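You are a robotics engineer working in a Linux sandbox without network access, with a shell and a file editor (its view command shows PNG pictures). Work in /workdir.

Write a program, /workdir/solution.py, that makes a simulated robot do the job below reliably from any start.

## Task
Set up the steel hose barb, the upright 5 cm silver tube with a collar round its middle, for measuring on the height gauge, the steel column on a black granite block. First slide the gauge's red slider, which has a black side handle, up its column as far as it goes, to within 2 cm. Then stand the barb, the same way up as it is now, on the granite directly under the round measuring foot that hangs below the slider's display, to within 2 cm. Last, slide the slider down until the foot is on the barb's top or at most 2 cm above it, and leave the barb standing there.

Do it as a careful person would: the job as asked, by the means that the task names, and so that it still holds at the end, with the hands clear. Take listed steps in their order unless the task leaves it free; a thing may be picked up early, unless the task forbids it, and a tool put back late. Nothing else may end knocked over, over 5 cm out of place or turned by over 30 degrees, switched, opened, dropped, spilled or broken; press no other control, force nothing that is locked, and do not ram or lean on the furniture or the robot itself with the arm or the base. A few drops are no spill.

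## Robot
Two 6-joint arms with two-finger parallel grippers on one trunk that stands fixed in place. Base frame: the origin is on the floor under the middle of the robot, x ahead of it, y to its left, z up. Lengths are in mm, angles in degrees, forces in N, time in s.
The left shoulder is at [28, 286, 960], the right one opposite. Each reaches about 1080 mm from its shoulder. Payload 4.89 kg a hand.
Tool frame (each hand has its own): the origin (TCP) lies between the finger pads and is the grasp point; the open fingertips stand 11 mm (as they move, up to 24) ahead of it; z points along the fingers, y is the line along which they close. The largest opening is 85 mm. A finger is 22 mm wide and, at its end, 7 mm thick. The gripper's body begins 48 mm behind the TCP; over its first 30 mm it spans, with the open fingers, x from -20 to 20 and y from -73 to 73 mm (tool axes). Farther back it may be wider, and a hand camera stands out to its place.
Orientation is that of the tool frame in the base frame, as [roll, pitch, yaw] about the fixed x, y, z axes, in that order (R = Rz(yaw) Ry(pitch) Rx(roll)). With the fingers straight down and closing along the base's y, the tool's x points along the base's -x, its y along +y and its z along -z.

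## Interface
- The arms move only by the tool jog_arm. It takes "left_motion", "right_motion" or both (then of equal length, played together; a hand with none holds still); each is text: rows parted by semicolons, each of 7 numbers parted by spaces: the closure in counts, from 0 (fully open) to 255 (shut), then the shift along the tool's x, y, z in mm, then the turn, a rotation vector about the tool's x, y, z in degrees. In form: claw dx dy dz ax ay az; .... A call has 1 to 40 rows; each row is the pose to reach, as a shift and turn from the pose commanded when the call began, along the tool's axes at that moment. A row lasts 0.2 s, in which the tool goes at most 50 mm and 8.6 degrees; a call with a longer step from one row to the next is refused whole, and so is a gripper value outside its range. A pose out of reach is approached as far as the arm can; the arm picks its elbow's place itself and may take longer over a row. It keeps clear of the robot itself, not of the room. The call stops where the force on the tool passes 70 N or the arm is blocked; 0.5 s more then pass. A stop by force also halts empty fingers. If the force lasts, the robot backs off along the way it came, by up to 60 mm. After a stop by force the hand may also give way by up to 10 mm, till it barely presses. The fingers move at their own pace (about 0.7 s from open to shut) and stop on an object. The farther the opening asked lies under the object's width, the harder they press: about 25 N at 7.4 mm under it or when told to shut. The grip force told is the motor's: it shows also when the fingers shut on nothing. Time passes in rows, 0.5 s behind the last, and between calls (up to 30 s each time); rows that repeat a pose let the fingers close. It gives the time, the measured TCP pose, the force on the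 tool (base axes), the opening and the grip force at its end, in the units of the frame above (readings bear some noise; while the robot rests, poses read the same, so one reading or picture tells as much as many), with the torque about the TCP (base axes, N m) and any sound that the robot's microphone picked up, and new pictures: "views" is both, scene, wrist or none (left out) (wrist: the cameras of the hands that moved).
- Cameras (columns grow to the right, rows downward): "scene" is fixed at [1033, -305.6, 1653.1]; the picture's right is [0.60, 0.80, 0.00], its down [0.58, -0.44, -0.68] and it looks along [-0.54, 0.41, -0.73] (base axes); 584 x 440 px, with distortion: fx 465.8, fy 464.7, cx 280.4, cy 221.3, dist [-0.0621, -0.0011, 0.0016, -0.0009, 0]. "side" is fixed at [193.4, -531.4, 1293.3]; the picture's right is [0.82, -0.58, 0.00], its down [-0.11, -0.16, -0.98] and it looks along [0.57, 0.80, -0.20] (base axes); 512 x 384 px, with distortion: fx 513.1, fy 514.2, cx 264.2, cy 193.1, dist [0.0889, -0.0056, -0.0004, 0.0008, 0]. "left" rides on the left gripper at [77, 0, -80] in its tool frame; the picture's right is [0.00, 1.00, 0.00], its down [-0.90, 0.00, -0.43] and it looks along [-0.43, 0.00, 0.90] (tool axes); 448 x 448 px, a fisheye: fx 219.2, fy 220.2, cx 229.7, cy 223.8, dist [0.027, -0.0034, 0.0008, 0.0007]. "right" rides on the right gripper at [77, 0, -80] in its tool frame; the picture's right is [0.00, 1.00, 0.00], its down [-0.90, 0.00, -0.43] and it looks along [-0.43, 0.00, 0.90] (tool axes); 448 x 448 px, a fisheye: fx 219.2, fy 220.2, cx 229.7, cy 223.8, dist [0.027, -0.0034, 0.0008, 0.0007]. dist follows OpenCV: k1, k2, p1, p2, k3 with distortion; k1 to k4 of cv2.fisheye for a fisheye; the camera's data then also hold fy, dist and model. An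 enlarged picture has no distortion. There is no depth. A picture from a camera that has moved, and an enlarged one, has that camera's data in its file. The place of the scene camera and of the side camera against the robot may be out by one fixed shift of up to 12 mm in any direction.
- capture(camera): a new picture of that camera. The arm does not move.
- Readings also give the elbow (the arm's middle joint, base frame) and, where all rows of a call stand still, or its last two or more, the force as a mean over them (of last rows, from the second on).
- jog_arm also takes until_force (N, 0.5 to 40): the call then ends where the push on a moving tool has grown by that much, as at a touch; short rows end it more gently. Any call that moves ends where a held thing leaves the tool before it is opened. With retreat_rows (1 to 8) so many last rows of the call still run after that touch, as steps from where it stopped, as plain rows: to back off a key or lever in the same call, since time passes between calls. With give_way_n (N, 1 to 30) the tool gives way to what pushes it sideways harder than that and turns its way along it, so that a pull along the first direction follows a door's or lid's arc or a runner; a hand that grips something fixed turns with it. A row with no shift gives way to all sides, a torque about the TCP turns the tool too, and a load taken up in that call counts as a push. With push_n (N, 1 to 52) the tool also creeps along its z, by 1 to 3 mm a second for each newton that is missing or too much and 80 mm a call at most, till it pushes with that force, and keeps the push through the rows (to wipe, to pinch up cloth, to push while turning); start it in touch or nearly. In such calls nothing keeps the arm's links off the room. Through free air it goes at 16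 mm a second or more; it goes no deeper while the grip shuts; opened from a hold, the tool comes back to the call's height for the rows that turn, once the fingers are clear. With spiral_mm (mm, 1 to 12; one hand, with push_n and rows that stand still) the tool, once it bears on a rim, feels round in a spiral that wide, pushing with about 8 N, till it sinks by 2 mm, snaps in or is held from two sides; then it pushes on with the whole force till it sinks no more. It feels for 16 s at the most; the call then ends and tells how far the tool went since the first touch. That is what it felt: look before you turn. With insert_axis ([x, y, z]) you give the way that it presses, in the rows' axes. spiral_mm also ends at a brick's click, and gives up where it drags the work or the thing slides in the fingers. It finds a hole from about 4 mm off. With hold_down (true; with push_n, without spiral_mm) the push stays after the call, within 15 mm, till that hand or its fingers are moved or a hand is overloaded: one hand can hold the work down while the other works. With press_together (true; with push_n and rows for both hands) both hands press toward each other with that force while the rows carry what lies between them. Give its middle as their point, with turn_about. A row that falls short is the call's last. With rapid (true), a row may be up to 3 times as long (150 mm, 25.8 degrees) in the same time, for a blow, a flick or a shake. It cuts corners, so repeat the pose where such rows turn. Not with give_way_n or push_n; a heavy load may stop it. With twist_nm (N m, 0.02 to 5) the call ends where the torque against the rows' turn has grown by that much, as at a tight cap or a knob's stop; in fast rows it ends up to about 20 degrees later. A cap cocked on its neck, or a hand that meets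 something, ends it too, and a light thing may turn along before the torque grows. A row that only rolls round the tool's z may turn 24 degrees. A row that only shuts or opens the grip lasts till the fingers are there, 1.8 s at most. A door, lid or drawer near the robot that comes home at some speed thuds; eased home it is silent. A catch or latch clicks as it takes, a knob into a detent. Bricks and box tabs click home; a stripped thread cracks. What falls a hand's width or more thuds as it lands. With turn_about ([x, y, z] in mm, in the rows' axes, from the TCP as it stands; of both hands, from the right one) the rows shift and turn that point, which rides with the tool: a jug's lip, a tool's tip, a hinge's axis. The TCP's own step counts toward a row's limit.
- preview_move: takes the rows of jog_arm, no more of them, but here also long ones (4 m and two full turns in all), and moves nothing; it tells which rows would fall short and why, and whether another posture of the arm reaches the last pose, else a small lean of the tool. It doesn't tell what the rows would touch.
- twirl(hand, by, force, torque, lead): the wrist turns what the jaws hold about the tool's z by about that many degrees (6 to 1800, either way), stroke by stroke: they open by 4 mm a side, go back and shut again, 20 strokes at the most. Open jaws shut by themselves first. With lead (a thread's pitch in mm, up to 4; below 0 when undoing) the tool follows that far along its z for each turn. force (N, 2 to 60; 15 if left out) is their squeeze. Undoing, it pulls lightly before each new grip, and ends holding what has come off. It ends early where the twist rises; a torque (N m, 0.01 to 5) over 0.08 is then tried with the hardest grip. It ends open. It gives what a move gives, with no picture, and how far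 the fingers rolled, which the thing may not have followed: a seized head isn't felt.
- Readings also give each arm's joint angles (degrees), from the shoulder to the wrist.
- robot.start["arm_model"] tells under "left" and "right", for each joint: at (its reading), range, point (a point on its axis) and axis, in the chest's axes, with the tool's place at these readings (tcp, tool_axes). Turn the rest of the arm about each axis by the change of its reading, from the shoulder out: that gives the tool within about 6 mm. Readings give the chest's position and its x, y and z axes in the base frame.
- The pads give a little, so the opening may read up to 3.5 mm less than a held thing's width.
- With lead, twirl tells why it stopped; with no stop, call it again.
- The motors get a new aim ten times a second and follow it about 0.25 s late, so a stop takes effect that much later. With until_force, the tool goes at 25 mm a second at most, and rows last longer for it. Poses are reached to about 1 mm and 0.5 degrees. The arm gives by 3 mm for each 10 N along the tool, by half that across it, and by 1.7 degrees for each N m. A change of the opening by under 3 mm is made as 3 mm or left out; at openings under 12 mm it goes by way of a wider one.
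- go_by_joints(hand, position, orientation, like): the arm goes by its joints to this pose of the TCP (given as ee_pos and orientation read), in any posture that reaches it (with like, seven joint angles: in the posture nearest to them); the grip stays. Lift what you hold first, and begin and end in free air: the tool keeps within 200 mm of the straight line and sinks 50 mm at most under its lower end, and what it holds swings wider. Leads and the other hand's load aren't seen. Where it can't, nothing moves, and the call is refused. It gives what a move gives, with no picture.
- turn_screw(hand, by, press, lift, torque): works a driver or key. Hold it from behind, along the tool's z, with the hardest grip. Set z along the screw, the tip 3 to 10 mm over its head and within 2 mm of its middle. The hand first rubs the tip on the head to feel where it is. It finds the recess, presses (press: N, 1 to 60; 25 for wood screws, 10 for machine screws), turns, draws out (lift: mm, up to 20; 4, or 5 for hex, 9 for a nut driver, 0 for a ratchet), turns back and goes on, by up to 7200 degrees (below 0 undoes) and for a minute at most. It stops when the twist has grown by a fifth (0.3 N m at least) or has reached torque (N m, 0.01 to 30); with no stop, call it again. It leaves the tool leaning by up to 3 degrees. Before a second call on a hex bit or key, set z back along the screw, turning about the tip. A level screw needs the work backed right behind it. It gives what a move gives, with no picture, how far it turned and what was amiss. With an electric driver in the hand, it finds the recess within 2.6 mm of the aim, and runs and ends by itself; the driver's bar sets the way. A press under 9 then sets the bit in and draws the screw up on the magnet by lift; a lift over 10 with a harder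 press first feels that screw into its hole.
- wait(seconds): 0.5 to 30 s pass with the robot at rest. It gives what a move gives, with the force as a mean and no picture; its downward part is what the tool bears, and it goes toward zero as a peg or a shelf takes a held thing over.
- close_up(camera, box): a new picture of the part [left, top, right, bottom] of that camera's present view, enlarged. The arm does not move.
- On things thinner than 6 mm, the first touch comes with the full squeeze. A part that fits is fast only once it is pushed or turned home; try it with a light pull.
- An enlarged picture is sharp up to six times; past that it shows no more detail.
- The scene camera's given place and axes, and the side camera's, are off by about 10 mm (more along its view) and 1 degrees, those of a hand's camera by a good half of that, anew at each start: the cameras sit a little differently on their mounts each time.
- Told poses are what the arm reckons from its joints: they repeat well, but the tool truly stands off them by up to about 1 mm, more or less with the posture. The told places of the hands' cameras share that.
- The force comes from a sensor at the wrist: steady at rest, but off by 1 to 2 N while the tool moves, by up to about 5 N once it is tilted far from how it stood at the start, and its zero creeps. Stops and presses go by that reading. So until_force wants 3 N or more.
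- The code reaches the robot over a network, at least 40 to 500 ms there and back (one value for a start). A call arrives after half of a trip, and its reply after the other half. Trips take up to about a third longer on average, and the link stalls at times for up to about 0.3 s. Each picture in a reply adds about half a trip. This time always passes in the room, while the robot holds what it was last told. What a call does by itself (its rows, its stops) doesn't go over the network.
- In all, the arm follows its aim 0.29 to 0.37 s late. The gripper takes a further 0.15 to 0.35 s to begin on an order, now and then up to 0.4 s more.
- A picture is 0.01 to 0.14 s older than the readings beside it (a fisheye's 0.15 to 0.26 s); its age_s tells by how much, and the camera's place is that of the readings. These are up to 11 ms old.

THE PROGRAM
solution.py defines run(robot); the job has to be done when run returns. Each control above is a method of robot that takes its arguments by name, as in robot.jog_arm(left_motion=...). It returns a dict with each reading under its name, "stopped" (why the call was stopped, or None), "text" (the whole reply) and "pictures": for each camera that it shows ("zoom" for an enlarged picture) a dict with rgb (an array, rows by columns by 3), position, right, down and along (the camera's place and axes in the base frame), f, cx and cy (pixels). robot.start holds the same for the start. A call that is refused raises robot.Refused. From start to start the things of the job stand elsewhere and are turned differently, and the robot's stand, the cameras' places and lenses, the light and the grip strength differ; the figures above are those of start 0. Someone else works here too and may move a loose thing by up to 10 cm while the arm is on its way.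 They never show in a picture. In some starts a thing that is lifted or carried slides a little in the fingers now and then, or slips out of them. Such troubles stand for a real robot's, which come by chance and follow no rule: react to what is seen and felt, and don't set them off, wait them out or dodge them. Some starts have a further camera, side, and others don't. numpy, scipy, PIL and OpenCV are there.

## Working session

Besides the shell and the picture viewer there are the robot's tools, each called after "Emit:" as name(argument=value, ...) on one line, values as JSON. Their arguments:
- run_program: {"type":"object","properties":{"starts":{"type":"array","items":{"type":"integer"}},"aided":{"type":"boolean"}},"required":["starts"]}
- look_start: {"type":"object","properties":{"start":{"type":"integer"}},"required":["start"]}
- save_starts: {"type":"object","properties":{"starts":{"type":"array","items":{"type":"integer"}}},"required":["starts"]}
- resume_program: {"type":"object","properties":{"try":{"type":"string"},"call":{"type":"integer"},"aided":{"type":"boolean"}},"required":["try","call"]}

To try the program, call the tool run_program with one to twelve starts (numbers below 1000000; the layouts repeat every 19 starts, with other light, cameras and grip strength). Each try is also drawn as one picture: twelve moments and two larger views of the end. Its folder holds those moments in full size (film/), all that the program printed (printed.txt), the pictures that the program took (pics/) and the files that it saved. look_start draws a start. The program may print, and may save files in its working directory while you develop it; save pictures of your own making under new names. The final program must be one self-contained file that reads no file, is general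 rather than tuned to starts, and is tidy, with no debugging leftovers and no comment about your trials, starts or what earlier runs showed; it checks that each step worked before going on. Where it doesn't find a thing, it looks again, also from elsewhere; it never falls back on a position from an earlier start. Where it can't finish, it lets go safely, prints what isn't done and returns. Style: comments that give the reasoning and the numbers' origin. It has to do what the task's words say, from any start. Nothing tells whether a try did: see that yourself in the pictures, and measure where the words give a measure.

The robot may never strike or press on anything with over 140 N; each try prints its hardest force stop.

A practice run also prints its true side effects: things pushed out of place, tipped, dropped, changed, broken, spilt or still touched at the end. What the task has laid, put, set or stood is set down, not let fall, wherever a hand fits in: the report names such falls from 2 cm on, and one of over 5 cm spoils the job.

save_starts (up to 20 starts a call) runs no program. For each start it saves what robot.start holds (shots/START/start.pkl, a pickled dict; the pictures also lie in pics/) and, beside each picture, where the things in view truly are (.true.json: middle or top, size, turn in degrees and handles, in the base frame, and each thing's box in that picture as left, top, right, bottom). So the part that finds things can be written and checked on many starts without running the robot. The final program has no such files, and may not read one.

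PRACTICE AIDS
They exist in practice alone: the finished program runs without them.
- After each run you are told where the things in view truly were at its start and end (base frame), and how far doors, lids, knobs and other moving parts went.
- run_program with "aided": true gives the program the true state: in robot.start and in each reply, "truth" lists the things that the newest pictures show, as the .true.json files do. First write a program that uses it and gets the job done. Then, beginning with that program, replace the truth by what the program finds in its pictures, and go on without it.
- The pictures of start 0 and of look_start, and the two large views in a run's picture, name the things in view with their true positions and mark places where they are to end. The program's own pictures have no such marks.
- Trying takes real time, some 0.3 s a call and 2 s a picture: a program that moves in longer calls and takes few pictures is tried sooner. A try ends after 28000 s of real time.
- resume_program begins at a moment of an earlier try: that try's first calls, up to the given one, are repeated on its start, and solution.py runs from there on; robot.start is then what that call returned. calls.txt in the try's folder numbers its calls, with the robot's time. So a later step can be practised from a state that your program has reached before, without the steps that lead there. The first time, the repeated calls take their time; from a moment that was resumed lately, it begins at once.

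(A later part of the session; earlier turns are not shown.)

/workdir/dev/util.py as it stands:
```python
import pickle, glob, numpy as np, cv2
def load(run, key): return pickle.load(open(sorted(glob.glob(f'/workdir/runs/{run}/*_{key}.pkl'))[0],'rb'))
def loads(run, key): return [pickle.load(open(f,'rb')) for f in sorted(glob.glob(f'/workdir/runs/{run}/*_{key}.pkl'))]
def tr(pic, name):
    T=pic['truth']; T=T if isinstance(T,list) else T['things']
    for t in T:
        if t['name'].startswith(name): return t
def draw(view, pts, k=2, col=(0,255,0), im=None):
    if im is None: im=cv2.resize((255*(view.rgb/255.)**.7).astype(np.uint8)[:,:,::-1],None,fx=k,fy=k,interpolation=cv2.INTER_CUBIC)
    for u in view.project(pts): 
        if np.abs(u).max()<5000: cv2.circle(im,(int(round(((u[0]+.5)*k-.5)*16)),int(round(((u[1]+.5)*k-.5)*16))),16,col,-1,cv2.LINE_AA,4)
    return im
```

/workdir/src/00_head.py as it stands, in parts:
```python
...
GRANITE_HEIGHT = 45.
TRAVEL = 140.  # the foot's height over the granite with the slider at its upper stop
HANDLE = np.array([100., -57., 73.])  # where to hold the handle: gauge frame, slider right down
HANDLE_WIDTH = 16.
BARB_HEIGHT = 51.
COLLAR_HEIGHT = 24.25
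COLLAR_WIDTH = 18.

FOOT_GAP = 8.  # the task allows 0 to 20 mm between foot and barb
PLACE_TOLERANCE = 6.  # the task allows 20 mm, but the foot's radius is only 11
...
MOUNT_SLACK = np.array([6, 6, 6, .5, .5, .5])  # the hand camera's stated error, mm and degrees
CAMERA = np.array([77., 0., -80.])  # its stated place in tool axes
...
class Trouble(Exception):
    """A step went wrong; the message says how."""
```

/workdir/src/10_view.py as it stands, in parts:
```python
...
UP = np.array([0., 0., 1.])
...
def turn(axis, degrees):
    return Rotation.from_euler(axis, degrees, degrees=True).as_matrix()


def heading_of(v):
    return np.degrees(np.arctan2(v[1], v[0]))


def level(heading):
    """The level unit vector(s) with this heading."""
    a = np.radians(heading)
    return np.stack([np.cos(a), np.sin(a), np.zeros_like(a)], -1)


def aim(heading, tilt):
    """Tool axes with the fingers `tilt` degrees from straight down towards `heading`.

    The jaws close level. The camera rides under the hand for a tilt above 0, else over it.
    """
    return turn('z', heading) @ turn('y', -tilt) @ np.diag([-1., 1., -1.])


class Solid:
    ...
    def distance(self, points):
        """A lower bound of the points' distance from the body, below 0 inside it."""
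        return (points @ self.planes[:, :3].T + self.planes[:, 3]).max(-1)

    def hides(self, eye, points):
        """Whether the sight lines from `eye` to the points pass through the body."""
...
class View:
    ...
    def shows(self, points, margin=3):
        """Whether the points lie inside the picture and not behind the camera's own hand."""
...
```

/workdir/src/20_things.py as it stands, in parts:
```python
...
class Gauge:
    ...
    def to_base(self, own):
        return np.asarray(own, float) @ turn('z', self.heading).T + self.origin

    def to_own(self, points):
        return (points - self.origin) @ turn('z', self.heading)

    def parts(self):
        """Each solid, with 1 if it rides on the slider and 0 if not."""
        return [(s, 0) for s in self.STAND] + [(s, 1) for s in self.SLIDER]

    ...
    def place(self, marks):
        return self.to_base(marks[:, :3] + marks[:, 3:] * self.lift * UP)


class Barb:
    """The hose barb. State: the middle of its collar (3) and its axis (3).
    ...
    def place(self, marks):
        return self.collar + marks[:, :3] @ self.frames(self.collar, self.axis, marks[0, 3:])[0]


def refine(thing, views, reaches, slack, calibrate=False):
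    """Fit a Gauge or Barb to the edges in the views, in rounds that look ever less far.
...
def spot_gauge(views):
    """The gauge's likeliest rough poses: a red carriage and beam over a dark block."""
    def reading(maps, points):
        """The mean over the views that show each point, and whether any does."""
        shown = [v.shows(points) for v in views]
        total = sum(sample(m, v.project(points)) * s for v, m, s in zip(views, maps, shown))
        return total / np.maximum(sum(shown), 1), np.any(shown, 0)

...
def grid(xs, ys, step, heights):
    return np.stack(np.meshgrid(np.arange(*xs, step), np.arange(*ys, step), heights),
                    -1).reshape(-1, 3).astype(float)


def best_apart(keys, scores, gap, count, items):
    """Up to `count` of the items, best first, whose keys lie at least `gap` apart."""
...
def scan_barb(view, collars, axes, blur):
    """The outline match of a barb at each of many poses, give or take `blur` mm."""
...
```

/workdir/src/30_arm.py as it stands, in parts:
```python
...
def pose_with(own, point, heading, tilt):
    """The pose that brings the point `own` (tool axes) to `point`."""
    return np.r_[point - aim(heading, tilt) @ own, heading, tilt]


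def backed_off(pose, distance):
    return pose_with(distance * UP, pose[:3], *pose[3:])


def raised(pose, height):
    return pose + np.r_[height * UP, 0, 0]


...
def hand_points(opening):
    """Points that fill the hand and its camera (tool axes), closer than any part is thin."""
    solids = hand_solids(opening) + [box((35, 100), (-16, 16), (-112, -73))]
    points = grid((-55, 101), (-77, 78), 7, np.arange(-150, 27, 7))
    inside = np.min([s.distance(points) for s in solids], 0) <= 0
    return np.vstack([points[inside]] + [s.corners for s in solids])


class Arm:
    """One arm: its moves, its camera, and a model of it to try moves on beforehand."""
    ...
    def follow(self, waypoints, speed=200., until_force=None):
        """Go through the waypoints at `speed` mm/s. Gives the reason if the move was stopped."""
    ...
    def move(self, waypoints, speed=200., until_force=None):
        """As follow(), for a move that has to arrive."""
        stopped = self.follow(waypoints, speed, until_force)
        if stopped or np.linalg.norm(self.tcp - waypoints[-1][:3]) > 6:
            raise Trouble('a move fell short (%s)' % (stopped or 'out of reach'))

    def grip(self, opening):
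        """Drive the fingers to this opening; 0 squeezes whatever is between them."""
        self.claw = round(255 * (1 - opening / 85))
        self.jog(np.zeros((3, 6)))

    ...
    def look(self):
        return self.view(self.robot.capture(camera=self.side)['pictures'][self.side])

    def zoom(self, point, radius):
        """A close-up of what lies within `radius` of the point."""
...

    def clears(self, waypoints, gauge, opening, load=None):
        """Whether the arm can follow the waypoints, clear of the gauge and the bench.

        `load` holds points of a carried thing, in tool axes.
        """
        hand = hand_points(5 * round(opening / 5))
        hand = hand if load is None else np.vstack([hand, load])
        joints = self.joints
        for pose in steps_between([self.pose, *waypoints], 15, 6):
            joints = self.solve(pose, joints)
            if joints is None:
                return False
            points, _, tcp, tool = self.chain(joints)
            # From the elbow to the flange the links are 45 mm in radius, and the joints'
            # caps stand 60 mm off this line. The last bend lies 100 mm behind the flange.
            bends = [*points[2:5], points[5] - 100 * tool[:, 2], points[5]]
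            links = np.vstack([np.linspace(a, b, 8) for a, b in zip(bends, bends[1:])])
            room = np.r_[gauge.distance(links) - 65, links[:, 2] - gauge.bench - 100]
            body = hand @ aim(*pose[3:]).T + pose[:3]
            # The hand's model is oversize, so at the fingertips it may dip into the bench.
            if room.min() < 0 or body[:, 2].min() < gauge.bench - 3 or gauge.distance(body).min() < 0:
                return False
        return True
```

```bash
cd /workdir && cat dev/t_barb.py dev/t_gauge.py dev/head.py dev/mont.py; ls runs; ls runs/005_start1; python3 - <<'E'
import pickle
s=pickle.load(open('shots/0/start.pkl','rb'))
print(s.keys())
print(s['arm_model']['right'])
print(s['arm_model']['left'])
E
cat runs/005_start3/log.txt
```

```text
for f in ('dev/head.py','src/10_view.py','src/20_things.py','dev/util.py'): exec(open('/workdir/'+f).read())
M=pickle.load(open('/workdir/dev/mounts.pkl','rb'))
np.set_printoptions(precision=2,suppress=True,linewidth=150)
def scan(v,pts,blur):
    pts=pts[v.shows(pts,10)]
    sc=scan_barb(v,pts,np.tile(UP,(len(pts),1)),blur)
    return pts,sc
for s in range(1,11):
    r=f'005_start{s}'; m=M[r]; V=lambda p:View(p,m,*p['tool'],p['opening'])
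    p=load(r,'rightsurvey'); t=np.array(tr(p,'steel hose')['centre']); t[2]=884.25
    out=[]
    for name,pics,step,blur in (('fish',[p],2,1),('tiles',loads(r,'zoomrighttile'),1.5,.7)):
        t0=time.time(); R=[scan(V(q),grid((450,1150),(-600,500),step,[884.25]),blur) for q in pics]
        pts=np.vstack([a for a,b in R]); sc=np.concatenate([b for a,b in R]); d=np.linalg.norm(pts-t,axis=1)
        out.append('%s true %.2f false %.2f at %s (%.1fs)'%(name,sc[d<8].max(),sc[d>25].max(),pts[d>25][sc[d>25].argmax()][:2],time.time()-t0))
    for key in ('zoomrightb1','zoomrightb2'):
        v=V(load(r,key)); pts,sc=scan(v,grid((t[0]-40,t[0]+40),(t[1]-40,t[1]+40),1,[884.25]),.5)
        b=refine(Barb([*pts[sc.argmax()],0,0,1]),[v],(2,1.2,.8),(10,10,2,0,0,0))
        out.append('%.2f %.2f %s'%(sc.max(),agreement(b,v,.3),b.collar-t))
    print(s,*out,sep=' | ')
for f in ('dev/head.py','src/10_view.py','src/20_things.py','dev/util.py'): exec(open('/workdir/'+f).read())
M=pickle.load(open('/workdir/dev/mounts.pkl','rb'))
np.set_printoptions(precision=2,suppress=True,linewidth=150)
for s in range(1,11):
    r=f'005_start{s}'; m=np.zeros(6); V=lambda p:View(p,m,*p['tool'],p['opening'])
    st=pickle.load(open(f'/workdir/shots/{s}/start.pkl','rb'))
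    v0=View(st['pictures']['right'],m,np.array(st['right_ee_pos']),Rotation.from_euler('xyz',st['right_orientation'],degrees=True).as_matrix(),85)
    p=load(r,'rightsurvey'); goal=np.array(tr(p,'granite')['top']); t=np.r_[goal,0,13.9]; sv=V(p)
    t0=time.time(); c=spot_gauge([sv]); t1=time.time()
    g=[refine(k,[sv],(30,20,12,6,4),(30,30,30,10,30)) for k in c]; q=[agreement(k,sv,1.5) for k in g]
    print(s,'coarse',c[0].state-t,np.array(q),'%.1f %.1f'%(t1-t0,time.time()-t1)); g=g[np.argmax(q)]; print('    ',g.state-t)
    vs=[sv,V(load(r,'zoomrightg1')),V(load(r,'zoomrightg2'))]
    g=refine(g,vs,(25,18,12,8,5,3,2),(30,30,30,10,30),True)
    print('    ',g.state-t,m-M[r],np.array([agreement(g,v,.7) for v in vs]))
import itertools, cv2, numpy as np, pickle, glob, sys, time
from scipy.optimize import least_squares
from scipy.spatial import ConvexHull
from scipy.spatial.transform import Rotation
FISHEYE_RIM=235; FAINT_EDGE=.04
DARK=20
import functools; GRANITE_HEIGHT=45; BARB_HEIGHT=51; COLLAR_HEIGHT=24.25
MOUNT_SLACK=np.array([5,5,5,.4,.4,.4]); SEARCH_X=(400,1000); SEARCH_Y=(-650,650); BENCH_GUESS=860; HANDLE=np.array([100,-57,73.]); TRAVEL=140
import sys, pickle, numpy as np, cv2
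def mont(files, out, cols=3, size=None):
    ims=[]
    for f in files:
        im = pickle.load(open(f,'rb'))['rgb'][:,:,::-1].copy() if f.endswith('pkl') else cv2.imread(f)
        ims.append((f,im))
    H=max(i.shape[0] for _,i in ims); W=max(i.shape[1] for _,i in ims)
    T=[]
    for f,im in ims:
        t=np.zeros((H,W,3),np.uint8); t[:im.shape[0],:im.shape[1]]=im
        if size: t=cv2.resize(t,(size,int(size*H/W)),interpolation=cv2.INTER_AREA if size<W else cv2.INTER_CUBIC)
        cv2.putText(t,f.split('/')[-1][:-4],(4,14),0,.45,(0,255,255),1); T.append(t)
    while len(T)%cols: T.append(np.zeros_like(T[0]))
    cv2.imwrite(out,np.vstack([np.hstack(T[i:i+cols]) for i in range(0,len(T),cols)]))
if __name__=='__main__':
    mont(sys.argv[4:], sys.argv[1], int(sys.argv[2]), int(sys.argv[3]) or None)
002_start0
003_start0
004_start0
005_start1
005_start10
005_start2
005_start3
005_start4
005_start5
005_start6
005_start7
005_start8
005_start9
006_start1
006_start2
006_start5
006_start8
007_start0
00_rightsurvey.pkl
01_zoomrighttile.pkl
02_zoomrighttile.pkl
03_zoomrighttile.pkl
04_zoomrighttile.pkl
05_zoomrighttile.pkl
06_zoomrighttile.pkl
07_rightg1.pkl
08_zoomrightg1.pkl
09_rightg2.pkl
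10_zoomrightg2.pkl
11_rightg3.pkl
12_zoomrightg3.pkl
13_rightb1.pkl
14_zoomrightb1.pkl
15_rightb2.pkl
16_zoomrightb2.pkl
17_rightb3.pkl
18_rightheld.pkl
19_zoomrightheld.pkl
20_rightlift.pkl
21_rightcarry.pkl
22_rightover.pkl
23_zoomrightover.pkl
24_rightdown.pkl
25_rightplaced.pkl
26_zoomrightplaced.pkl
27_rightend.pkl
28_zoomrightend.pkl
calls.txt
film
film.png
log.txt
pics
printed.txt
solution.py
dict_keys(['stopped', 'text', 'time', 'left_ee_pos', 'left_orientation', 'left_force', 'left_ft_torque', 'left_gripper_width', 'left_grip_force', 'left_joint angles', 'left_elbow', 'right_ee_pos', 'right_orientation', 'right_force', 'right_ft_torque', 'right_gripper_width', 'right_grip_force', 'right_joint angles', 'right_elbow', 'chest position', 'chest axes', 'pictures', 'arm_model'])
{'at': [18.85, -3.13, 0.0, 80.58, 77.4, 90.0, 18.81], 'range': [[-170.0, 170.0], [-95.0, 112.0], [0.0, 0.0], [2.0, 164.0], [-66.0, 273.0], [-170.0, 170.0], [-175.0, 175.0]], 'point': [[60.0, -420.0, 0.0], [15.4, -289.4, 0.0], [15.4, -289.4, 0.0], [35.8, -420.9, 424.4], [397.9, -297.3, 509.6], [356.9, -177.1, 509.6], [451.4, -144.8, 409.5]], 'axis': [[0.0, 0.0, 1.0], [-0.323, 0.9464, 0.0], [0.0, 0.0, 0.0], [-0.323, 0.9464, 0.0], [0.323, -0.9464, 0.0], [-0.9464, -0.323, 0.0008], [-0.0007, -0.0003, -1.0]], 'slides': [False, False, False, False, False, False, False], 'tcp': [451.3, -144.9, 267.5], 'tool_axes': [[-1.0, -0.0007, 0.0007], [-0.0007, 1.0, -0.0003], [-0.0007, -0.0003, -1.0]]}
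{'at': [13.34, -7.52, 0.0, 78.44, 70.94, 89.97, 13.33], 'range': [[-170.0, 170.0], [-95.0, 112.0], [0.0, 0.0], [2.0, 164.0], [-66.0, 273.0], [-170.0, 170.0], [-175.0, 175.0]], 'point': [[60.0, 420.0, 0.0], [28.2, 285.7, 0.0], [28.2, 285.7, 0.0], [4.3, 426.0, 421.3], [364.7, 340.6, 549.5], [335.4, 217.0, 549.5], [432.8, 193.9, 449.5]], 'axis': [[0.0, 0.0, -1.0], [0.2307, 0.973, 0.0], [0.0, 0.0, 0.0], [0.2307, 0.973, 0.0], [-0.2307, -0.973, 0.0], [0.973, -0.2307, 0.0004], [-0.0003, 0.0006, 1.0]], 'slides': [False, False, False, False, False, False, False], 'tcp': [432.8, 193.8, 307.5], 'tool_axes': [[-1.0, 0.0002, -0.0003], [0.0002, 1.0, -0.0006], [0.0003, -0.0006, -1.0]]}
move left [ 400  420 1270] -> [ 399.4  419.8 1270.9] F [-0.4, -0.4, 0.0] J [-23.4, -20.5, 0.0, 87.2, 66.7, 89.8, -23.5] None
move right [ 480 -120 1200] -> [ 480.2 -119.8 1199.9] F [-1.3, -1.4, -0.2] J [25.5, -9.2, 0.0, 99.0, 112.6, 100.6, 23.6] None
survey 3.8 ([683.0, -233.0, 886.0], 0, -31.0) rel [ 202.8 -113.2 -313.9] 85.1 13.9 [630.0, 150.0, 905.0]
move right [ 510.   20. 1105.] -> [ 509.4   20.4 1105.2] F [-1.4, -0.6, 0.1] J [30.5, 5.5, 0.0, 99.4, 129.5, 85.9, -8.8] None
g1 8.4 ([683.0, -233.0, 886.0], 0, -31.0) rel [ 173.6 -253.4 -219.2] 85.1 13.9 [630.0, 150.0, 905.0]
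move right [ 730.    12.2 1069.8] -> [ 730.5   10.6 1069.2] F [-1.6, 0.6, -0.5] J [10.5, 32.4, 0.0, 71.9, 114.8, 46.1, -75.0] None
g2 11.8 ([683.0, -233.0, 886.0], 0, -31.0) rel [ -47.5 -243.6 -183.2] 85.1 13.9 [630.0, 150.0, 905.0]
grip right 100 52.5 0.1 [-1.8, 0.8, -0.2] [-0.03, -0.15, -0.13] [730.2, 10.8, 1069.4] None
move right [730.  90. 992.] -> [730.1  90.7 992.1] F [-1.8, -0.1, 0.3] J [16.5, 41.0, 0.0, 70.7, 127.6, 47.1, -67.6] None
grip right 255 15.7 41.0 [-1.8, 0.9, 0.2] [-0.02, -0.09, -0.29] [730.0, 90.5, 992.2] None
move right [ 730.   90. 1102.] -> [ 730.1   90.4 1102.5] F [-2.7, 3.2, -8.0] J [16.6, 36.8, 0.0, 60.9, 113.5, 47.4, -67.2] None
move right [ 730.   90. 1132.] -> [ 730.1   90.6 1118.6] F [-2.8, 3.1, -9.4] J [16.6, 36.6, 0.0, 58.9, 111.1, 47.6, -67.2] stopped in row 9 (right hand): the force on the tool changed by as much as was asked; the commanded pose now lies on the row's line, as far along as the tool got
grip right 0 85.1 0.2 [-1.9, 0.1, -0.2] [0.06, -0.16, -0.16] [730.6, 90.5, 1118.6] None
move right [ 730.1   12.8 1196.4] -> [ 730.4   11.9 1195.6] F [-2.0, 0.8, -0.4] J [10.5, 30.7, 0.0, 55.9, 96.9, 45.8, -75.1] None
g3 28.9 ([683.0, -233.0, 886.0], 0, -31.0) rel [ -47.4 -244.9 -309.6] 85.1 140.0 [630.0, 150.0, 905.0]
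move right [ 623. -233. 1030.] -> [ 623.2 -233.5 1030.4] F [-2.0, -1.6, -0.5] J [7.2, 5.5, 0.0, 124.5, 174.8, 94.7, 5.0] None
b1 33.0 ([683.0, -233.0, 886.0], 0, -31.0) rel [  59.8    0.5 -144.4] 85.1 140.0 [630.0, 150.0, 905.0]
move right [ 633. -233.  950.] -> [ 633.3 -232.3  949.5] F [-2.2, -1.8, -0.2] J [7.6, 16.8, 0.0, 127.4, 189.1, 95.6, 5.3] None
b2 35.2 ([683.0, -233.0, 886.0], 0, -31.0) rel [ 49.7  -0.7 -63.5] 85.1 140.0 [630.0, 150.0, 905.0]
move right [ 674. -233.  912.] -> [ 674.3 -233.   912.2] F [-2.3, -2.0, -0.1] J [6.7, 25.2, 0.0, 122.3, 192.1, 94.8, 4.9] None
b3 37.6 ([683.0, -233.0, 886.0], 0, -31.0) rel [  8.7   0.  -26.2] 85.1 140.0 [630.0, 150.0, 905.0]
grip right 255 12.8 40.8 [-2.5, -1.8, -0.4] [0.16, -0.29, 0.18] [674.4, -233.2, 911.8] None
held 40.6 ([683.0, -233.0, 886.0], 0, -31.0) rel [  8.6   0.2 -25.8] 12.8 140.0 [630.0, 150.0, 905.0]
move right [ 674. -233.  972.] -> [ 673.7 -233.1  972. ] F [-2.1, -1.4, -1.0] J [6.6, 17.6, 0.0, 120.5, 182.8, 94.4, 4.5] None
lift 43.2 ([682.0, -233.0, 946.0], 0, -31.0) rel [  8.3   0.1 -26. ] 12.8 140.0 [630.0, 150.0, 905.0]
move right [621.  40. 972.] -> [622.1  39.5 971.7] F [-1.7, -1.8, -0.7] J [36.9, 29.4, 0.0, 100.4, 168.8, 115.3, 27.8] None
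carry 46.9 ([631.0, 40.0, 946.0], 1, -31.0) rel [  8.9   0.5 -25.7] 12.8 140.0 [630.0, 150.0, 905.0]
move right [621. 150. 972.] -> [621.8 150.4 971.8] F [-1.6, -1.6, -1.0] J [44.5, 38.5, 0.0, 83.3, 157.1, 119.8, 35.0] None
over 49.3 ([631.0, 150.0, 946.0], 0, -32.0) rel [  9.2  -0.4 -25.8] 12.8 140.0 [630.0, 150.0, 905.0]
move right [621. 150. 952.] -> [621.4 150.5 956.7] F [-1.5, -2.0, 0.1] J [44.4, 39.6, 0.0, 84.0, 158.7, 119.7, 35.1] stopped in row 14 (right hand): the force on the tool changed by as much as was asked; the commanded pose now lies on the row's line, as far along as the tool got
down 53.5 ([630.0, 151.0, 931.0], 0, -32.0) rel [  8.6   0.5 -25.7] 12.8 140.0 [630.0, 150.0, 905.0]
grip right 100 51.5 0.0 [-1.7, -1.8, -0.1] [0.16, -0.16, 0.16] [621.4, 150.4, 956.7] None
move right [551. 150. 987.] -> [550.1 150.6 986.4] F [-2.0, -1.8, -0.9] J [49.0, 32.6, 0.0, 91.0, 157.2, 122.3, 38.6] None
placed 57.9 ([630.0, 151.0, 931.0], 0, -32.0) rel [ 79.9   0.4 -55.4] 51.5 140.0 [630.0, 150.0, 905.0]
move right [ 530.  -50. 1045.] -> [ 529.8  -50.7 1045.9] F [-1.9, -1.5, -0.9] J [34.6, 8.0, 0.0, 117.6, 165.2, 113.5, 26.1] None
move right [ 730.1   41.1 1168.1] -> [ 730.8   41.2 1166.6] F [-1.9, 0.5, 0.1] J [12.8, 32.6, 0.0, 57.7, 102.8, 46.5, -71.7] None
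move right [ 730.1   90.6 1118.6] -> [ 730.1   90.5 1118.3] F [-1.9, 0.4, 0.3] J [16.6, 36.5, 0.0, 59.3, 111.8, 47.5, -67.5] None
grip right 255 15.7 41.0 [-1.8, 0.4, -0.1] [0.25, -0.3, -0.48] [730.2, 90.4, 1118.2] None
move right [ 730.1   90.6 1037.6] -> [ 730.3   90.5 1039.5] F [1.1, 3.2, 3.0] J [16.6, 38.7, 0.0, 67.4, 122.2, 47.3, -67.2] None
grip right 0 84.8 0.1 [-1.3, 0.8, 0.3] [-0.07, -0.1, -0.09] [730.2, 90.5, 1039.3] None
move right [ 730.1   12.8 1115.4] -> [ 730.2   12.4 1113.7] F [-1.6, 0.8, 0.0] J [10.6, 31.4, 0.0, 66.6, 107.9, 46.0, -75.1] None
end 76.3 ([630.0, 151.0, 931.0], 0, -32.0) rel [-100.2  138.6 -182.7] 84.8 61.3 [630.0, 150.0, 905.0]
```

View /workdir/start0/pics/000_scene.png

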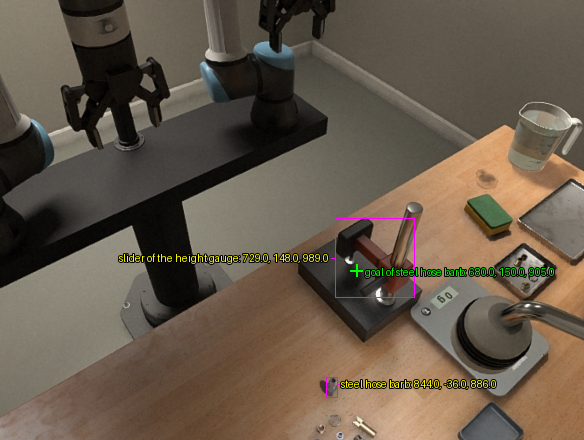

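```bash
cd /workdir && python3 - <<'E'
import pickle, json, glob, numpy as np
for i in range(19):
    s=pickle.load(open(f'shots/{i}/start.pkl','rb'))
    T={}
    for f in glob.glob(f'shots/{i}/**/*.true.json',recursive=True):
        j=json.load(open(f)); j=j if isinstance(j,list) else j['things']
        for t in j: T[t['name'][:8]]=t
    g=T.get('granite ',{}).get('top'); b=T.get('steel ho',{}).get('centre')
    print(i,s['left_ee_pos'],s['left_orientation'],s['right_ee_pos'],s['right_orientation'],g,b, None if not(g and b) else (np.array(b)-g)[:2])
E
diff runs/006_start1/solution.py runs/005_start1/solution.py | head -60; cat runs/006_start1/log.txt | cut -c1-200; grep -n "left the tool" runs/005_start*/log.txt | cut -c1-330
```

```text
0 [432.8, 193.7, 1267.4] [-180.0, 0.0, 180.0] [451.3, -145.0, 1227.5] [180.0, 0.0, -180.0] [680.0, 150.0, 905.0] [844.0, -36.0, 886.0] [ 164. -186.]
1 [357.2, 152.4, 1274.1] [180.0, -0.1, -179.9] [365.0, -130.9, 1324.7] [-180.0, 0.0, 180.0] [680.0, 150.0, 905.0] [884.0, -173.0, 886.0] [ 204. -323.]
2 [438.5, 181.3, 1227.9] [-180.0, 0.0, -180.0] [433.4, -192.9, 1261.3] [-180.0, 0.0, 180.0] [630.0, 150.0, 905.0] [699.0, -373.0, 886.0] [  69. -523.]
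3 [357.8, 150.2, 1305.4] [180.0, 0.0, 180.0] [449.5, -152.8, 1228.2] [-180.0, 0.1, -180.0] [630.0, 150.0, 905.0] [683.0, -233.0, 886.0] [  53. -383.]
4 [338.9, 188.7, 1320.1] [-180.0, 0.0, 180.0] [377.0, -91.0, 1310.9] [180.0, 0.0, -180.0] [680.0, 200.0, 905.0] [633.0, -79.0, 886.0] [ -47. -279.]
5 [427.8, 205.6, 1258.6] [-180.0, 0.0, -180.0] [376.3, -93.6, 1227.2] [-180.0, 0.0, -180.0] [680.0, 150.0, 905.0] [560.0, -95.0, 886.0] [-120. -245.]
6 [471.7, 303.0, 1256.6] [-180.0, 0.0, 180.0] [362.7, -137.9, 1295.6] [179.8, 0.0, 179.9] [630.0, 150.0, 905.0] [529.0, -90.0, 886.0] [-101. -240.]
7 [451.3, 146.5, 1228.3] [-180.0, 0.1, 180.0] [362.2, -137.6, 1303.0] [179.9, 0.0, 180.0] [680.0, 100.0, 905.0] [572.0, -237.0, 886.0] [-108. -337.]
8 [345.2, 176.8, 1302.2] [180.0, 0.0, -180.0] [347.8, -171.6, 1310.7] [179.8, 0.0, 180.0] [680.0, 100.0, 905.0] [806.0, -96.0, 886.0] [ 126. -196.]
9 [328.1, 208.3, 1345.4] [-180.0, -0.1, 180.0] [378.3, -86.8, 1227.5] [180.0, 0.0, 180.0] [630.0, 200.0, 905.0] [790.0, 30.0, 886.0] [ 160. -170.]
10 [341.3, 185.1, 1303.6] [180.0, -0.1, 180.0] [363.4, -135.8, 1308.7] [180.0, 0.0, 180.0] [630.0, 100.0, 905.0] [658.0, -51.0, 886.0] [  28. -151.]
11 [354.8, 157.6, 1284.9] [180.0, 0.0, 180.0] [365.5, -130.2, 1266.2] [180.0, 0.1, 180.0] [630.0, 150.0, 905.0] [872.0, -221.0, 886.0] [ 242. -371.]
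12 [376.5, 95.6, 1228.5] [-179.8, 0.1, -180.0] [337.8, -190.7, 1345.7] [179.9, 0.0, -180.0] [630.0, 100.0, 905.0] [596.0, -376.0, 886.0] [ -34. -476.]
13 [364.4, 132.5, 1264.8] [180.0, 0.0, 180.0] [422.7, -215.5, 1270.7] [-179.9, 0.1, -180.0] [630.0, 150.0, 905.0] [725.0, -265.0, 886.0] [  95. -415.]
14 [355.4, 156.4, 1317.2] [-180.0, 0.0, -180.0] [358.2, -149.7, 1327.6] [179.8, 0.0, 179.9] [630.0, 150.0, 905.0] [538.0, -337.0, 886.0] [ -92. -487.]
15 [349.1, 168.9, 1307.1] [180.0, 0.0, -180.0] [360.2, -143.4, 1324.3] [179.8, -0.1, -180.0] [630.0, 150.0, 905.0] [686.0, -196.0, 886.0] [  56. -346.]
16 [500.4, 253.7, 1228.5] [180.0, 0.1, -179.9] [348.4, -169.8, 1330.0] [179.9, 0.0, -179.8] [630.0, 150.0, 905.0] [589.0, -268.0, 886.0] [ -41. -418.]
17 [333.8, 197.4, 1344.1] [180.0, 0.1, 180.0] [367.3, -125.9, 1301.0] [179.8, 0.2, -180.0] [630.0, 150.0, 905.0] [821.0, -234.0, 886.0] [ 191. -384.]
18 [340.7, 186.0, 1316.5] [-180.0, 0.0, -180.0] [365.1, -131.7, 1262.0] [180.0, 0.0, -180.0] [580.0, 200.0, 905.0] [691.0, -250.0, 886.0] [ 111. -450.]
73c73
<     goal = np.array(truth(robot.start,'granite')['top'])
---
>     goal = np.array(truth(robot.start,'granite')['top']); hd = np.array(truth(robot.start,'slider')['handles'][0])
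75,78c75,100
<     def note(name):
<         t = truth(b.last,'steel hose')
<         log('N', name, b.last['time'], t and (t['centre'], t['tilt']), 'rel', t and (np.array(t['centre'])-b.pose(H)[0]).round(1).tolist(), b.last[H+'_gripper_width'], b.last['stopped'])
<     R0 = aim(0,45)
---
>     def see(name):
>         p = b.cap(H, name); t = truth(b.shot,'steel hose')
>         log(name, b.last['time'], t and (t['centre'], t['tilt'], t['yaw']), 'rel', t and (np.array(t['centre'])-b.pose(H)[0]).round(1), b.last[H+'_gripper_width'], truth(b.shot,'slider')['now'], truth(b.shot,'granite')['top'])
>         return p, t
>     b.move('left', [400,420,1270])
>     b.move(H, [480,-120,1200], aim(0,25))
>     p,t = see('survey')
>     for x in (590, 800):
>         for y in (-380,-150,80):
>             b.zoom(H, p, [x,y,885], 70, 'tile')
>     b.move(H, goal+[-120,-130,200], aim(40,25))
>     p,t = see('g1'); b.zoom(H, p, goal+[40,0,30], 110, 'g1')
>     R = aim(90,45); z = R[:,2]
>     g = hd + [0,-5,0]
>     b.move(H, g - 110*z, R)
>     p,t = see('g2'); b.zoom(H, p, hd+[-20,50,-20], 120, 'g2')
>     b.grip(H, 100)
>     b.move(H, g, R, step=15)
>     b.grip(H, 255, 3)
>     b.move(H, g+[0,0,110], R, step=10)
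>     b.move(H, g+[0,0,140], R, step=3, until_force=8)
>     top = b.pose(H)[0]
>     b.grip(H, 0, 3)
>     b.move(H, top - 110*z, R, step=20)
>     p,t = see('g3'); b.zoom(H, p, hd+[-20,50,40], 120, 'g3')
>     R0 = aim(0,45); z0 = R0[:,2]
79a102,103
>     p,t = see('b1'); barb = np.array(t['centre']); barb[2] = 860
>     b.zoom(H, p, barb+[0,0,25], 45, 'b1')
81,82c105,107
<     b.cap(H); barb = np.array(truth(b.shot,'steel hose')['centre']); barb[2] = 860
<     off = np.array([-7,0,33.])
---
>     p,t = see('b2'); barb = np.array(t['centre']); barb[2] = 860
>     b.zoom(H, p, barb+[0,0,25], 110, 'b2')
>     off = np.array([-9,0,52.])
84,91c109,130
<     b.grip(H, 255, 3); note('held')
<     p = b.cap(H,'held'); b.zoom(H, p, barb+[0,0,30], 70, 'held')
<     b.move(H, barb + off + [0,0,55], R0, step=15); note('lift')
<     a = b.pose(H)[0]; e = np.array([goal[0]-20, goal[1]-140, a[2]])
<     for k in range(1,5):
<         b.move(H, a+(e-a)*k/4, R0, step=25); note('carry')
<         if b.last[H+'_gripper_width']<5: break
<     p = b.cap(H,'carry'); b.zoom(H, p, b.pose(H)[0]-off+[0,0,30], 70, 'carry')
---
>     p,t = see('b3')
>     b.grip(H, 255, 3)
>     p,t = see('held'); b.zoom(H, p, barb+[0,0,30], 70, 'held')
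>     b.move(H, barb + off + [0,0,60], R0, step=15)
move right [ 824. -173. 1030.] -> [ 824.  -173.3 1029.5] F [1.7, -1.4, 1.6] J [10.6, 30.6, 0.0, 89.0, 163.7, 97.6, 7.7] None
move right [ 834. -173.  950.] -> [ 834.6 -173.1  950.1] F [1.2, -0.7, 1.2] J [10.4, 37.9, 0.0, 91.0, 173.9, 97.4, 7.1] None
move right [ 877. -173.  893.] -> [ 876.8 -172.9  893.4] F [2.0, -1.6, 1.1] J [9.7, 46.8, 0.0, 84.0, 175.3, 96.6, 6.9] None
grip right 255 17.6 20.0 [1.9, -1.4, 1.3] [0.19, 0.3, 0.17] [876.8, -172.9, 893.2] None
N held 9.1 ([884.0, -173.0, 886.0], 0) rel [7.2, -0.1, -7.2] 17.6 None
move right [ 877. -173.  948.] -> [ 876.7 -172.9  948. ] F [2.6, -2.2, 0.6] J [9.8, 42.3, 0.0, 82.7, 169.5, 97.0, 7.3] None
N lift 10.9 ([884.0, -173.0, 939.0], 2) rel [7.3, -0.1, -9.0] 17.6 None
move right [ 822.5 -127.2  948. ] -> [ 822.6 -127.1  948.2] F [2.5, -1.5, 0.8] J [14.7, 38.7, 0.0, 89.4, 172.2, 100.5, 10.2] None
N carry 12.2 ([830.0, -127.0, 939.0], 2) rel [7.4, 0.1, -9.2] 17.6 None
move right [768.4 -81.4 948. ] -> [768.3 -81.5 948.5] F [2.6, -2.0, 0.7] J [19.9, 35.8, 0.0, 94.5, 173.4, 103.7, 14.4] None
N carry 13.6 ([776.0, -81.0, 939.0], 2) rel [7.7, 0.5, -9.5] 17.6 None
move right [714.2 -35.7 948. ] -> [714.2 -35.5 947.9] F [1.8, -1.5, 1.0] J [25.9, 33.7, 0.0, 98.1, 173.7, 107.7, 19.0] None
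N carry 15.0 ([722.0, -35.0, 938.0], 2) rel [7.8, 0.5, -9.9] 17.6 None
move right [660.  10. 948.] -> [659.8  10.1 946.9] F [2.3, -1.9, 1.0] J [32.5, 32.5, 0.0, 100.2, 172.9, 112.7, 24.2] None
N carry 16.3 ([667.0, 10.0, 938.0], 2) rel [7.2, -0.1, -8.9] 17.6 None
runs/005_start1/log.txt:24:move right [ 875. -173.  972.] -> [ 875.6 -173.   972.1] F [2.1, -0.7, 0.7] J [9.8, 40.4, 0.0, 82.1, 166.9, 96.8, 7.1] stopped in row 4 (right hand): the held thing left the tool; the commanded pose is now the measured one
runs/005_start2/log.txt:26:move right [621.  40. 972.] -> [631.4 -20.1 972.5] F [-1.8, -0.1, 0.3] J [31.3, 25.6, 0.0, 106.6, 172.4, 111.6, 23.3] stopped in row 15 (right hand): the held thing left the tool; the commanded pose is now the measured one
runs/005_start8/log.txt:26:move right [671. -10. 972.] -> [733.2 -52.3 971.8] F [-1.0, -0.7, -1.9] J [23.8, 32.4, 0.0, 96.4, 171.5, 106.6, 17.1] stopped in row 4 (right hand): the held thing left the tool; the commanded pose is now the measured one
```

```bash
cd /workdir && python3 - <<'E'
import re
p='src/30_arm.py'; s=open(p).read()
s=s.replace('''    def clears(self, waypoints, gauge, opening, load=None):
        """Whether the arm can follow the waypoints, clear of the gauge and the bench.

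        `load` holds points of a carried thing, in tool axes.
        """
        hand = hand_points(5 * round(opening / 5))
        hand = hand if load is None else np.vstack([hand, load])
        joints = self.joints
''','''    def clears(self, waypoints, gauge, opening, margin=0.):
        """Whether the arm can follow the waypoints, `margin` clear of the gauge and the bench."""
        hand, joints = hand_points(5 * round(opening / 5)), self.joints
''')
s=s.replace('''            room = np.r_[gauge.distance(links) - 65, links[:, 2] - gauge.bench - 100]
            body = hand @ aim(*pose[3:]).T + pose[:3]
            # The hand's model is oversize, so at the fingertips it may dip into the bench.
            if room.min() < 0 or body[:, 2].min() < gauge.bench - 3 or gauge.distance(body).min() < 0:
                return False
''','''            body = hand @ aim(*pose[3:]).T + pose[:3]
            # The hand's model is oversize, so at the fingertips it may dip into the bench.
            room = np.r_[gauge.distance(links) - 65, links[:, 2] - gauge.bench - 90,
                         gauge.distance(body), body[:, 2] - gauge.bench + 3]
            if room.min() < margin:
                return False
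''')
open(p,'w').write(s)
p='src/20_things.py'; s=open(p).read()
s=s.replace('''    def parts(self):''','''    def ground(self, points):
        """The places on the granite or, beside it, on the bench that lie under the points."""
        own = self.to_own(points) * [1, 1, 0]
        beside = self.STAND[0].distance(own - GRANITE_HEIGHT / 2 * UP) > 0
        return self.to_base(own - GRANITE_HEIGHT * beside[..., None] * UP)

    def parts(self):''')
open(p,'w').write(s)
p='src/00_head.py'; s=open(p).read()
s=s.replace('''COLLAR_WIDTH = 18.
''','''COLLAR_WIDTH = 18.
LYING_LEAN = 97.  # lying, it rests on its collar and its top
''')
s=s.replace('''MOUNT_SLACK''','''LOOKOUTS = np.array([(500, -120, 1220, 10, 30), (500, -380, 1220, 0, 30),
                     (480, 120, 1270, 0, 30), (620, -260, 1220, 45, 30)], float)

OPENING = 44.  # leaves 13 mm on each side of the collar, yet keeps the fingers off neighbours
STANDOFF = 75.  # the hand waits so far back for a last look, its fingertips over the barb's top
CARRY_GAP = 15.  # the barb is carried this far over the granite

MOUNT_SLACK''',1)
open(p,'w').write(s)
E
cat > src/40_job.py <<'E'
# ---------------------------------------------------------------- the job

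class Job:
    """The steps of the job, and what is known of the gauge and the barb."""

    def __init__(self, robot):
        self.arm, self.other_arm = Arm(robot, 'right'), Arm(robot, 'left')
        self.gauge = None
        self.last_place = None  # where the barb was last seen or let go
        self.undone = ['raising the slider', 'standing the barb', 'lowering the slider']

    # Moving about

    def at_gauge(self, x, y, z, heading, tilt):
        return np.r_[self.gauge.to_base((x, y, z)), self.gauge.heading + heading, tilt]

    def route(self, pose):
        """Clear waypoints to the pose: straight, in an arch, or round the gauge's front."""
        here, corner = self.arm.pose, self.at_gauge(-110, -220, 200, 20, 35)
        ways = ([pose], [corner, pose], [raised(here, 80), raised(pose, 80), pose],
                [raised(here, 80), corner, raised(pose, 80), pose])
        for margin, way in itertools.product((15, 3), ways):
            if self.arm.clears(way, self.gauge, self.arm.opening, margin):
                return way
        return None

    def travel(self, *poses):
        """Go to the first of the poses that has a clear route; tells whether there was one."""
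        way = next(filter(None, map(self.route, poses)), None)
        if way:
            self.arm.move(way)
        return bool(way)

    def let_go(self, distance=STANDOFF):
        """Open the hand and draw it back the way it came."""
        self.arm.grip(OPENING)
        self.arm.follow([backed_off(self.arm.pose, distance)], 80)

    # The gauge

    def find_gauge(self):
        """Find the gauge, and calibrate the camera on it."""
        slack = (30, 30, 30, 10, 30)
        for lookout in LOOKOUTS:
            self.arm.move([np.r_[self.arm.pose[:2], lookout[2], self.arm.pose[3:]], lookout])
            self.arm.mount[:] = 0
            views = [self.arm.look()]
            fits = [refine(rough, views, (30, 20, 12, 6, 4), slack) for rough in spot_gauge(views)]
            self.gauge = max(fits, key=lambda fit: agreement(fit, views[0], 1.5))
            if agreement(self.gauge, views[0], 1.5) < .6:
                continue
            # The camera's error turns with the hand and the gauge's does not: views with the
            # hand level, upright and sideways tell the two apart.
            for pose in ((-150, -40, 150, 10, 55), (-30, -210, 210, 0, -5),
                         (100, -150, 180, 90, 45)):
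                if self.travel(self.at_gauge(*pose), raised(self.at_gauge(*pose), 100)):
                    views.append(self.arm.zoom(self.gauge.to_base((30, 0, 40)), 140))
            self.gauge = refine(self.gauge, views, (25, 18, 12, 8, 5, 3, 2), slack, calibrate=True)
            if len(views) > 2 and min(agreement(self.gauge, view, .7) for view in views) > .5:
                return
        self.gauge = None
        raise Trouble('the height gauge was not found')

    def check_gauge(self):
        """Measure the gauge and its slider anew, from where the hand is."""
        view = self.arm.zoom(self.gauge.to_base((45, 0, self.gauge.lift / 2 + 45)), 140)
        self.gauge = refine(self.gauge, [view], (10, 6, 4, 2), (2, 2, .5, 1, 10))
        if agreement(self.gauge, view, .7) < .5:
            self.gauge = None
            raise Trouble('the gauge or its slider is not where it should be')

    def handle_pose(self):
        return self.at_gauge(*(HANDLE + self.gauge.lift * UP), 90, 45)

    def slide(self, lift):
        """Move the slider by its handle to this lift, and measure where it stays."""
        if not self.travel(backed_off(self.handle_pose(), 110)):
            raise Trouble("there is no way to the slider's handle")
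        self.arm.grip(OPENING)
        self.check_gauge()
        hold = self.handle_pose()
        self.arm.move([backed_off(hold, 50)])
        self.arm.move([hold], until_force=8)
        self.arm.grip(0)
        if abs(self.arm.opening - HANDLE_WIDTH) > 3:
            raise Trouble('the fingers missed the handle')
        # The slider's friction is under 10 N, so 15 N mean that something is in its way.
        self.arm.follow([raised(hold, min(lift, TRAVEL - 4) - self.gauge.lift)], until_force=15)
        if lift >= TRAVEL:
            self.arm.follow([raised(self.arm.pose, 15)], 6, until_force=6)
        self.gauge.state[4] += self.arm.tcp[2] - hold[2]
        self.let_go(110)
        self.check_gauge()

    def slide_until(self, low, lift, high):
        for _ in range(3):
            if low <= self.gauge.lift <= high:
                return
            self.slide(lift)
        if not low <= self.gauge.lift <= high:
            raise Trouble('the slider stays at %.0f mm instead of %.0f' % (self.gauge.lift, lift))

    # Finding the barb

    def likely_barbs(self, view, centre, radius, lying):
        """The three likeliest standing or lying barbs in a close-up, each after its score."""
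        # Outlines still match when they are off by a pixel or two: 1/110 of the radius.
        step = radius / 110 * (1.5 if lying else 1)
        places = grid(*(centre[:2, None] + [-1.4 * radius, 1.4 * radius]), step, [0])
        collars = self.gauge.ground(places) + (COLLAR_WIDTH / 2 if lying else COLLAR_HEIGHT) * UP
        collars = collars[view.shows(collars, 10)]
        collars = collars[~self.gauge.hides(view.eye, collars)]
        if not len(collars):
            return []
        axes = [turn('yz', (LYING_LEAN, h)) @ UP for h in range(0, 360, 10)] if lying else [UP]
        scores = np.array([scan_barb(view, collars, np.tile(axis, (len(collars), 1)), step / 2)
                           for axis in axes])
        return [(scores[:, i].max(), Barb([*collars[i], *axes[scores[:, i].argmax()]]))
                for i in best_apart(collars, scores.max(0), 12, 3, range(len(collars)))]

    def barb_near(self, place):
        """Look at the place from two sides. Gives the barb if it is within some 10 cm of it."""
        views = []
        for heading in (0, 45, -45, 90):
            poses = [np.r_[place - back * level(heading) + up * UP, heading, tilt]
                     for back, up, tilt in ((40, 150, 30), (110, 110, 40))]
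            poses = [pose for pose in poses if not self.gauge.hides(
                pose[:3] + aim(*pose[3:]) @ CAMERA, place[None])[0]]
            if len(views) < 2 and self.travel(*poses):
                views.append(self.arm.zoom(place, 110))
        # From one side, a barb that lies pointing away looks much like a standing one.
        for lying in (False, True):
            rough = [barb for view in views
                     for _, barb in self.likely_barbs(view, place, 110, lying)]
            if lying:
                rough += [Barb(barb.state * [1, 1, 1, -1, -1, 1]) for barb in rough]
            slack = (5, 5, 1, .2 * lying, .2 * lying, 0)
            fits = [refine(barb, views, (3, 2, 1.2), slack) for barb in rough]
            scores = [min(agreement(barb, view, .5) for view in views) for barb in fits]
            if max(scores, default=0) > .45:
                barb = fits[np.argmax(scores)]
                self.last_place = barb.collar
                return barb
        return None

    def places_to_try(self):
        """Where the barb may be: its last place, then whatever looks like it from the lookouts."""
        if self.last_place is not None:
            yield self.last_place
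        for lookout in LOOKOUTS:
            if not self.travel(lookout):
                continue
            tiles = []
            for ahead, left in itertools.product((110, 320), (-260, -30, 200)):
                centre = lookout[:3] + turn('z', lookout[3]) @ (ahead, left, 0)
                centre[2] = self.gauge.bench + COLLAR_HEIGHT
                tiles.append((self.arm.zoom(centre, 165), centre))
            for lying in (False, True):
                found = [(score, barb.collar) for view, centre in tiles
                         for score, barb in self.likely_barbs(view, centre, 165, lying)
                         if score > .4]
                if found:
                    scores, places = map(np.array, zip(*found))
                    yield from best_apart(places, scores, 60, 2, places)

    def find_barb(self):
        barb = next(filter(None, map(self.barb_near, self.places_to_try())), None)
        if barb is None:
            raise Trouble('the barb was not found')
        return barb

    def is_under_foot(self, barb):
        return barb.lean < 10 and np.linalg.norm(barb.foot - self.gauge.origin) < PLACE_TOLERANCE

    # Moving the barb

    def transfers(self, barb):
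        """Ways to move the barb, best first: the hand's pose to take it and to put it down."""
        goal = self.gauge.origin + COLLAR_HEIGHT * UP
        if barb.lean < 45:
            # Held by the collar, the barb hangs near its middle and has the whole pad to
            # slide on. At a tilt of 40 the palm clears the foot and the camera the bench.
            in_hand = np.array([-1., 0, 9])
            for heading in (0, 20, -20, 45, -45, 70, 90):
                yield (pose_with(in_hand, barb.collar, heading, 40),
                       pose_with(in_hand, goal, self.gauge.heading, 40))
        else:
            # Only the pads' lowest corner gets down to a lying collar. Tilting the hand
            # from -50 by as much as the barb leans then stands it up.
            in_hand = np.array([-6., 0, 18.5])
            heading = (heading_of(barb.axis) + 155) % 360 - 155
            yield (pose_with(in_hand, barb.collar, heading, -50),
                   pose_with(in_hand, goal, self.gauge.heading, LYING_LEAN - 50))

    def plan(self, barb):
        """The first transfer that is clear: the way there, the grip, and the way with the barb."""
        for take, put in self.transfers(barb):
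            way = self.route(backed_off(take, STANDOFF))
            if not way:
                continue
            over = raised(put, CARRY_GAP)
            lifted = np.r_[take[:2], max(over[2], take[2] + CARRY_GAP), take[3:]]
            # Come in from the side, so that the barb is lifted well away from the granite.
            beside = over + np.r_[self.gauge.to_base((-10, -150, 0)) - self.gauge.origin, 0, 0]
            turned = np.r_[lifted[:3], put[3:]]
            for carry in ([lifted, turned, beside, over], [lifted, beside, over], [lifted, over]):
                if self.arm.clears([*way, take, *carry, put], self.gauge, OPENING):
                    return way, take, carry, put
        raise Trouble('there is no way to take the barb where it is')

    def check_hold(self):
        if abs(self.arm.opening - COLLAR_WIDTH) > 8:
            raise Trouble('the barb is not in the hand')

    def move_barb(self, barb):
        way, take, carry, put = self.plan(barb)
        self.arm.grip(OPENING)
        self.arm.move(way)
        if agreement(barb, self.arm.zoom(barb.collar, 45), 1.) < .25:
            raise Trouble('the barb is no longer where it was')
        self.arm.move([take], until_force=5)
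        self.arm.grip(0)
        try:
            self.check_hold()
            for pose in carry:
                self.arm.move([pose], 120)
                self.check_hold()
            self.arm.follow([raised(put, -8)], 8, until_force=3.5)
        finally:
            self.last_place = self.gauge.ground(self.arm.tcp) + COLLAR_HEIGHT * UP
        self.let_go()

    # The whole

    def work(self):
        if self.gauge is None:
            self.find_gauge()
        self.slide_until(TRAVEL - 6, TRAVEL, np.inf)
        barb = self.find_barb()
        for _ in range(3):
            if self.is_under_foot(barb):
                break
            self.move_barb(barb)
            barb = self.find_barb()
        self.slide_until(BARB_HEIGHT + 3, BARB_HEIGHT + FOOT_GAP, BARB_HEIGHT + 14)


def run(robot):
    job = Job(robot)
    job.other_arm.move([np.r_[400, 460, 1280, job.other_arm.pose[3:]]])
    for _ in range(6):
        try:
            job.work()
            return
        except Trouble as trouble:
            print('Trouble:', trouble)
            job.let_go()
E
cat > dev/trace.py <<'E'


# ======== dev tracing
import pickle, time, os
np.set_printoptions(precision=1, suppress=True, linewidth=200)
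T = {'n': 0, 'truth': {}, 't': 0}
def log(*a):
    open('log.txt', 'a').write('%6.1f ' % T['t'] + ' '.join(map(str, a)) + '\n')
def _tr(name):
    for k, v in T['truth'].items():
        if k.startswith(name): return v
def _note(rep):
    t = rep.get('truth')
    if 'time' in rep: T['t'] = rep['time']
    if t is not None:
        t = t if isinstance(t, list) else t['things']
        T['truth'].update({x['name']: x for x in t}); T['fresh'] = [x['name'] for x in t]
def _barb():
    b = _tr('steel hose')
    return b and (b['centre'], b['tilt'], b['yaw'])
def _gauge():
    return _tr('granite') and _tr('slider') and np.r_[_tr('granite')['top'], 0, _tr('slider')['now']]
class Spy:
    def __init__(s, r): s.r = r; s.start = r.start; s.Refused = r.Refused; _note(r.start)
    def __getattr__(s, k):
        def call(**kw):
            rep = getattr(s.r, k)(**kw); _note(rep); return rep
        return call
def _wrap(cls, name, after):
    f = getattr(cls, name)
    def g(self, *a, **k):
        t0 = time.process_time()
        try: r = f(self, *a, **k)
        except Trouble as e:
            log('!!', name, e); raise
        T['cpu'] = time.process_time() - t0
        after(self, r, *a, **k); return r
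    setattr(cls, name, g)
def _saveview(arm, v, *a):
    v.tag = T['n']; T['n'] += 1
    d = dict(rgb=v.rgb, position=v.told_eye, right=v.told_axes[:, 0], down=v.told_axes[:, 1], along=v.told_axes[:, 2], f=v.focal[0], fy=v.focal[1], cx=v.centre[0], cy=v.centre[1],
             tool=(v.tcp, v.tool_axes), opening=arm.opening, truth=list(T['truth'].values()), mount=arm.mount.copy(), args=a, gauge=None if T['job'].gauge is None else T['job'].gauge.state.copy())
    if v.fisheye is not None: d.update(model='fisheye', dist=v.fisheye)
    pickle.dump(d, open('%03d_v.pkl' % v.tag, 'wb'))
    log('  view', v.tag, *a)
_wrap(Arm, 'zoom', _saveview); _wrap(Arm, 'look', _saveview)
def _followed(arm, r, w, *a, **k):
    b = _barb()
    held = '' if not (arm.claw == 255 and b) else 'barb %s in hand %s' % (b, (np.array(b[0]) - arm.tcp) @ arm.axes)
    log('  follow', len(w), w[-1], a or '', k or '', '->', arm.pose, 'F', arm.reading[arm.side + '_force'], 'w', arm.opening, (r or '')[:75], held)
_wrap(Arm, 'follow', _followed)
_wrap(Arm, 'grip', lambda arm, r, o: log('  grip', o, '->', arm.opening, arm.reading[arm.side + '_grip_force'], arm.reading[arm.side + '_force'], arm.reading['stopped'] or ''))
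_g = lambda job, r, *a: log('GAUGE', job.gauge.state, 'err', None if _gauge() is None else job.gauge.state - _gauge(), 'mount', job.arm.mount, 'cpu %.1f' % T['cpu'])
_wrap(Job, 'find_gauge', _g); _wrap(Job, 'check_gauge', _g)
_wrap(Job, 'barb_near', lambda job, r, p: log('NEAR', p, '->', r and (r.collar, np.round(r.lean), np.round(heading_of(r.axis))), 'true', _barb(), 'cpu %.1f' % T['cpu']))
_wrap(Job, 'likely_barbs', lambda job, r, v, c, rad, lying: log('    likely', v.tag, 'lying' if lying else 'upright', *['%.2f %s' % (s, b.collar[:2]) for s, b in r], 'cpu %.1f' % T['cpu']))
_wrap(Job, 'plan', lambda job, r, b: log('PLAN', len(r[0]), r[1], len(r[2]), r[3], 'cpu %.1f' % T['cpu']))
for _n in ('slide', 'move_barb', 'work'): _wrap(Job, _n, lambda job, r, *a, n=_n: log('DONE', n))
_agreement = agreement
def agreement(thing, view, blur):
    a = _agreement(thing, view, blur)
    if a > .3 or blur >= 1: log('      agree', type(thing).__name__, view.tag, blur, '%.2f' % a, thing.state)
    return a
_init = Job.__init__
def _jinit(self, robot): T['job'] = self; _init(self, robot)
Job.__init__ = _jinit
_run = run
def run(robot):
    _run(Spy(robot))
E
cat > dev/build.sh <<'E'
#!/bin/bash
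# build.sh [extra dev files]
cd /workdir
python3 - "$@" <<'P'
import sys
parts=['src/00_head.py','src/10_view.py','src/20_things.py','src/30_arm.py','src/40_job.py']+sys.argv[1:]
open('solution.py','w').write('\n\n\n'.join(open(p).read().strip('\n') for p in parts)+'\n')
P
python3 -c "import solution" && wc -l solution.py
E
chmod +x dev/build.sh; dev/build.sh dev/trace.py
```

```text
1002 solution.py
```

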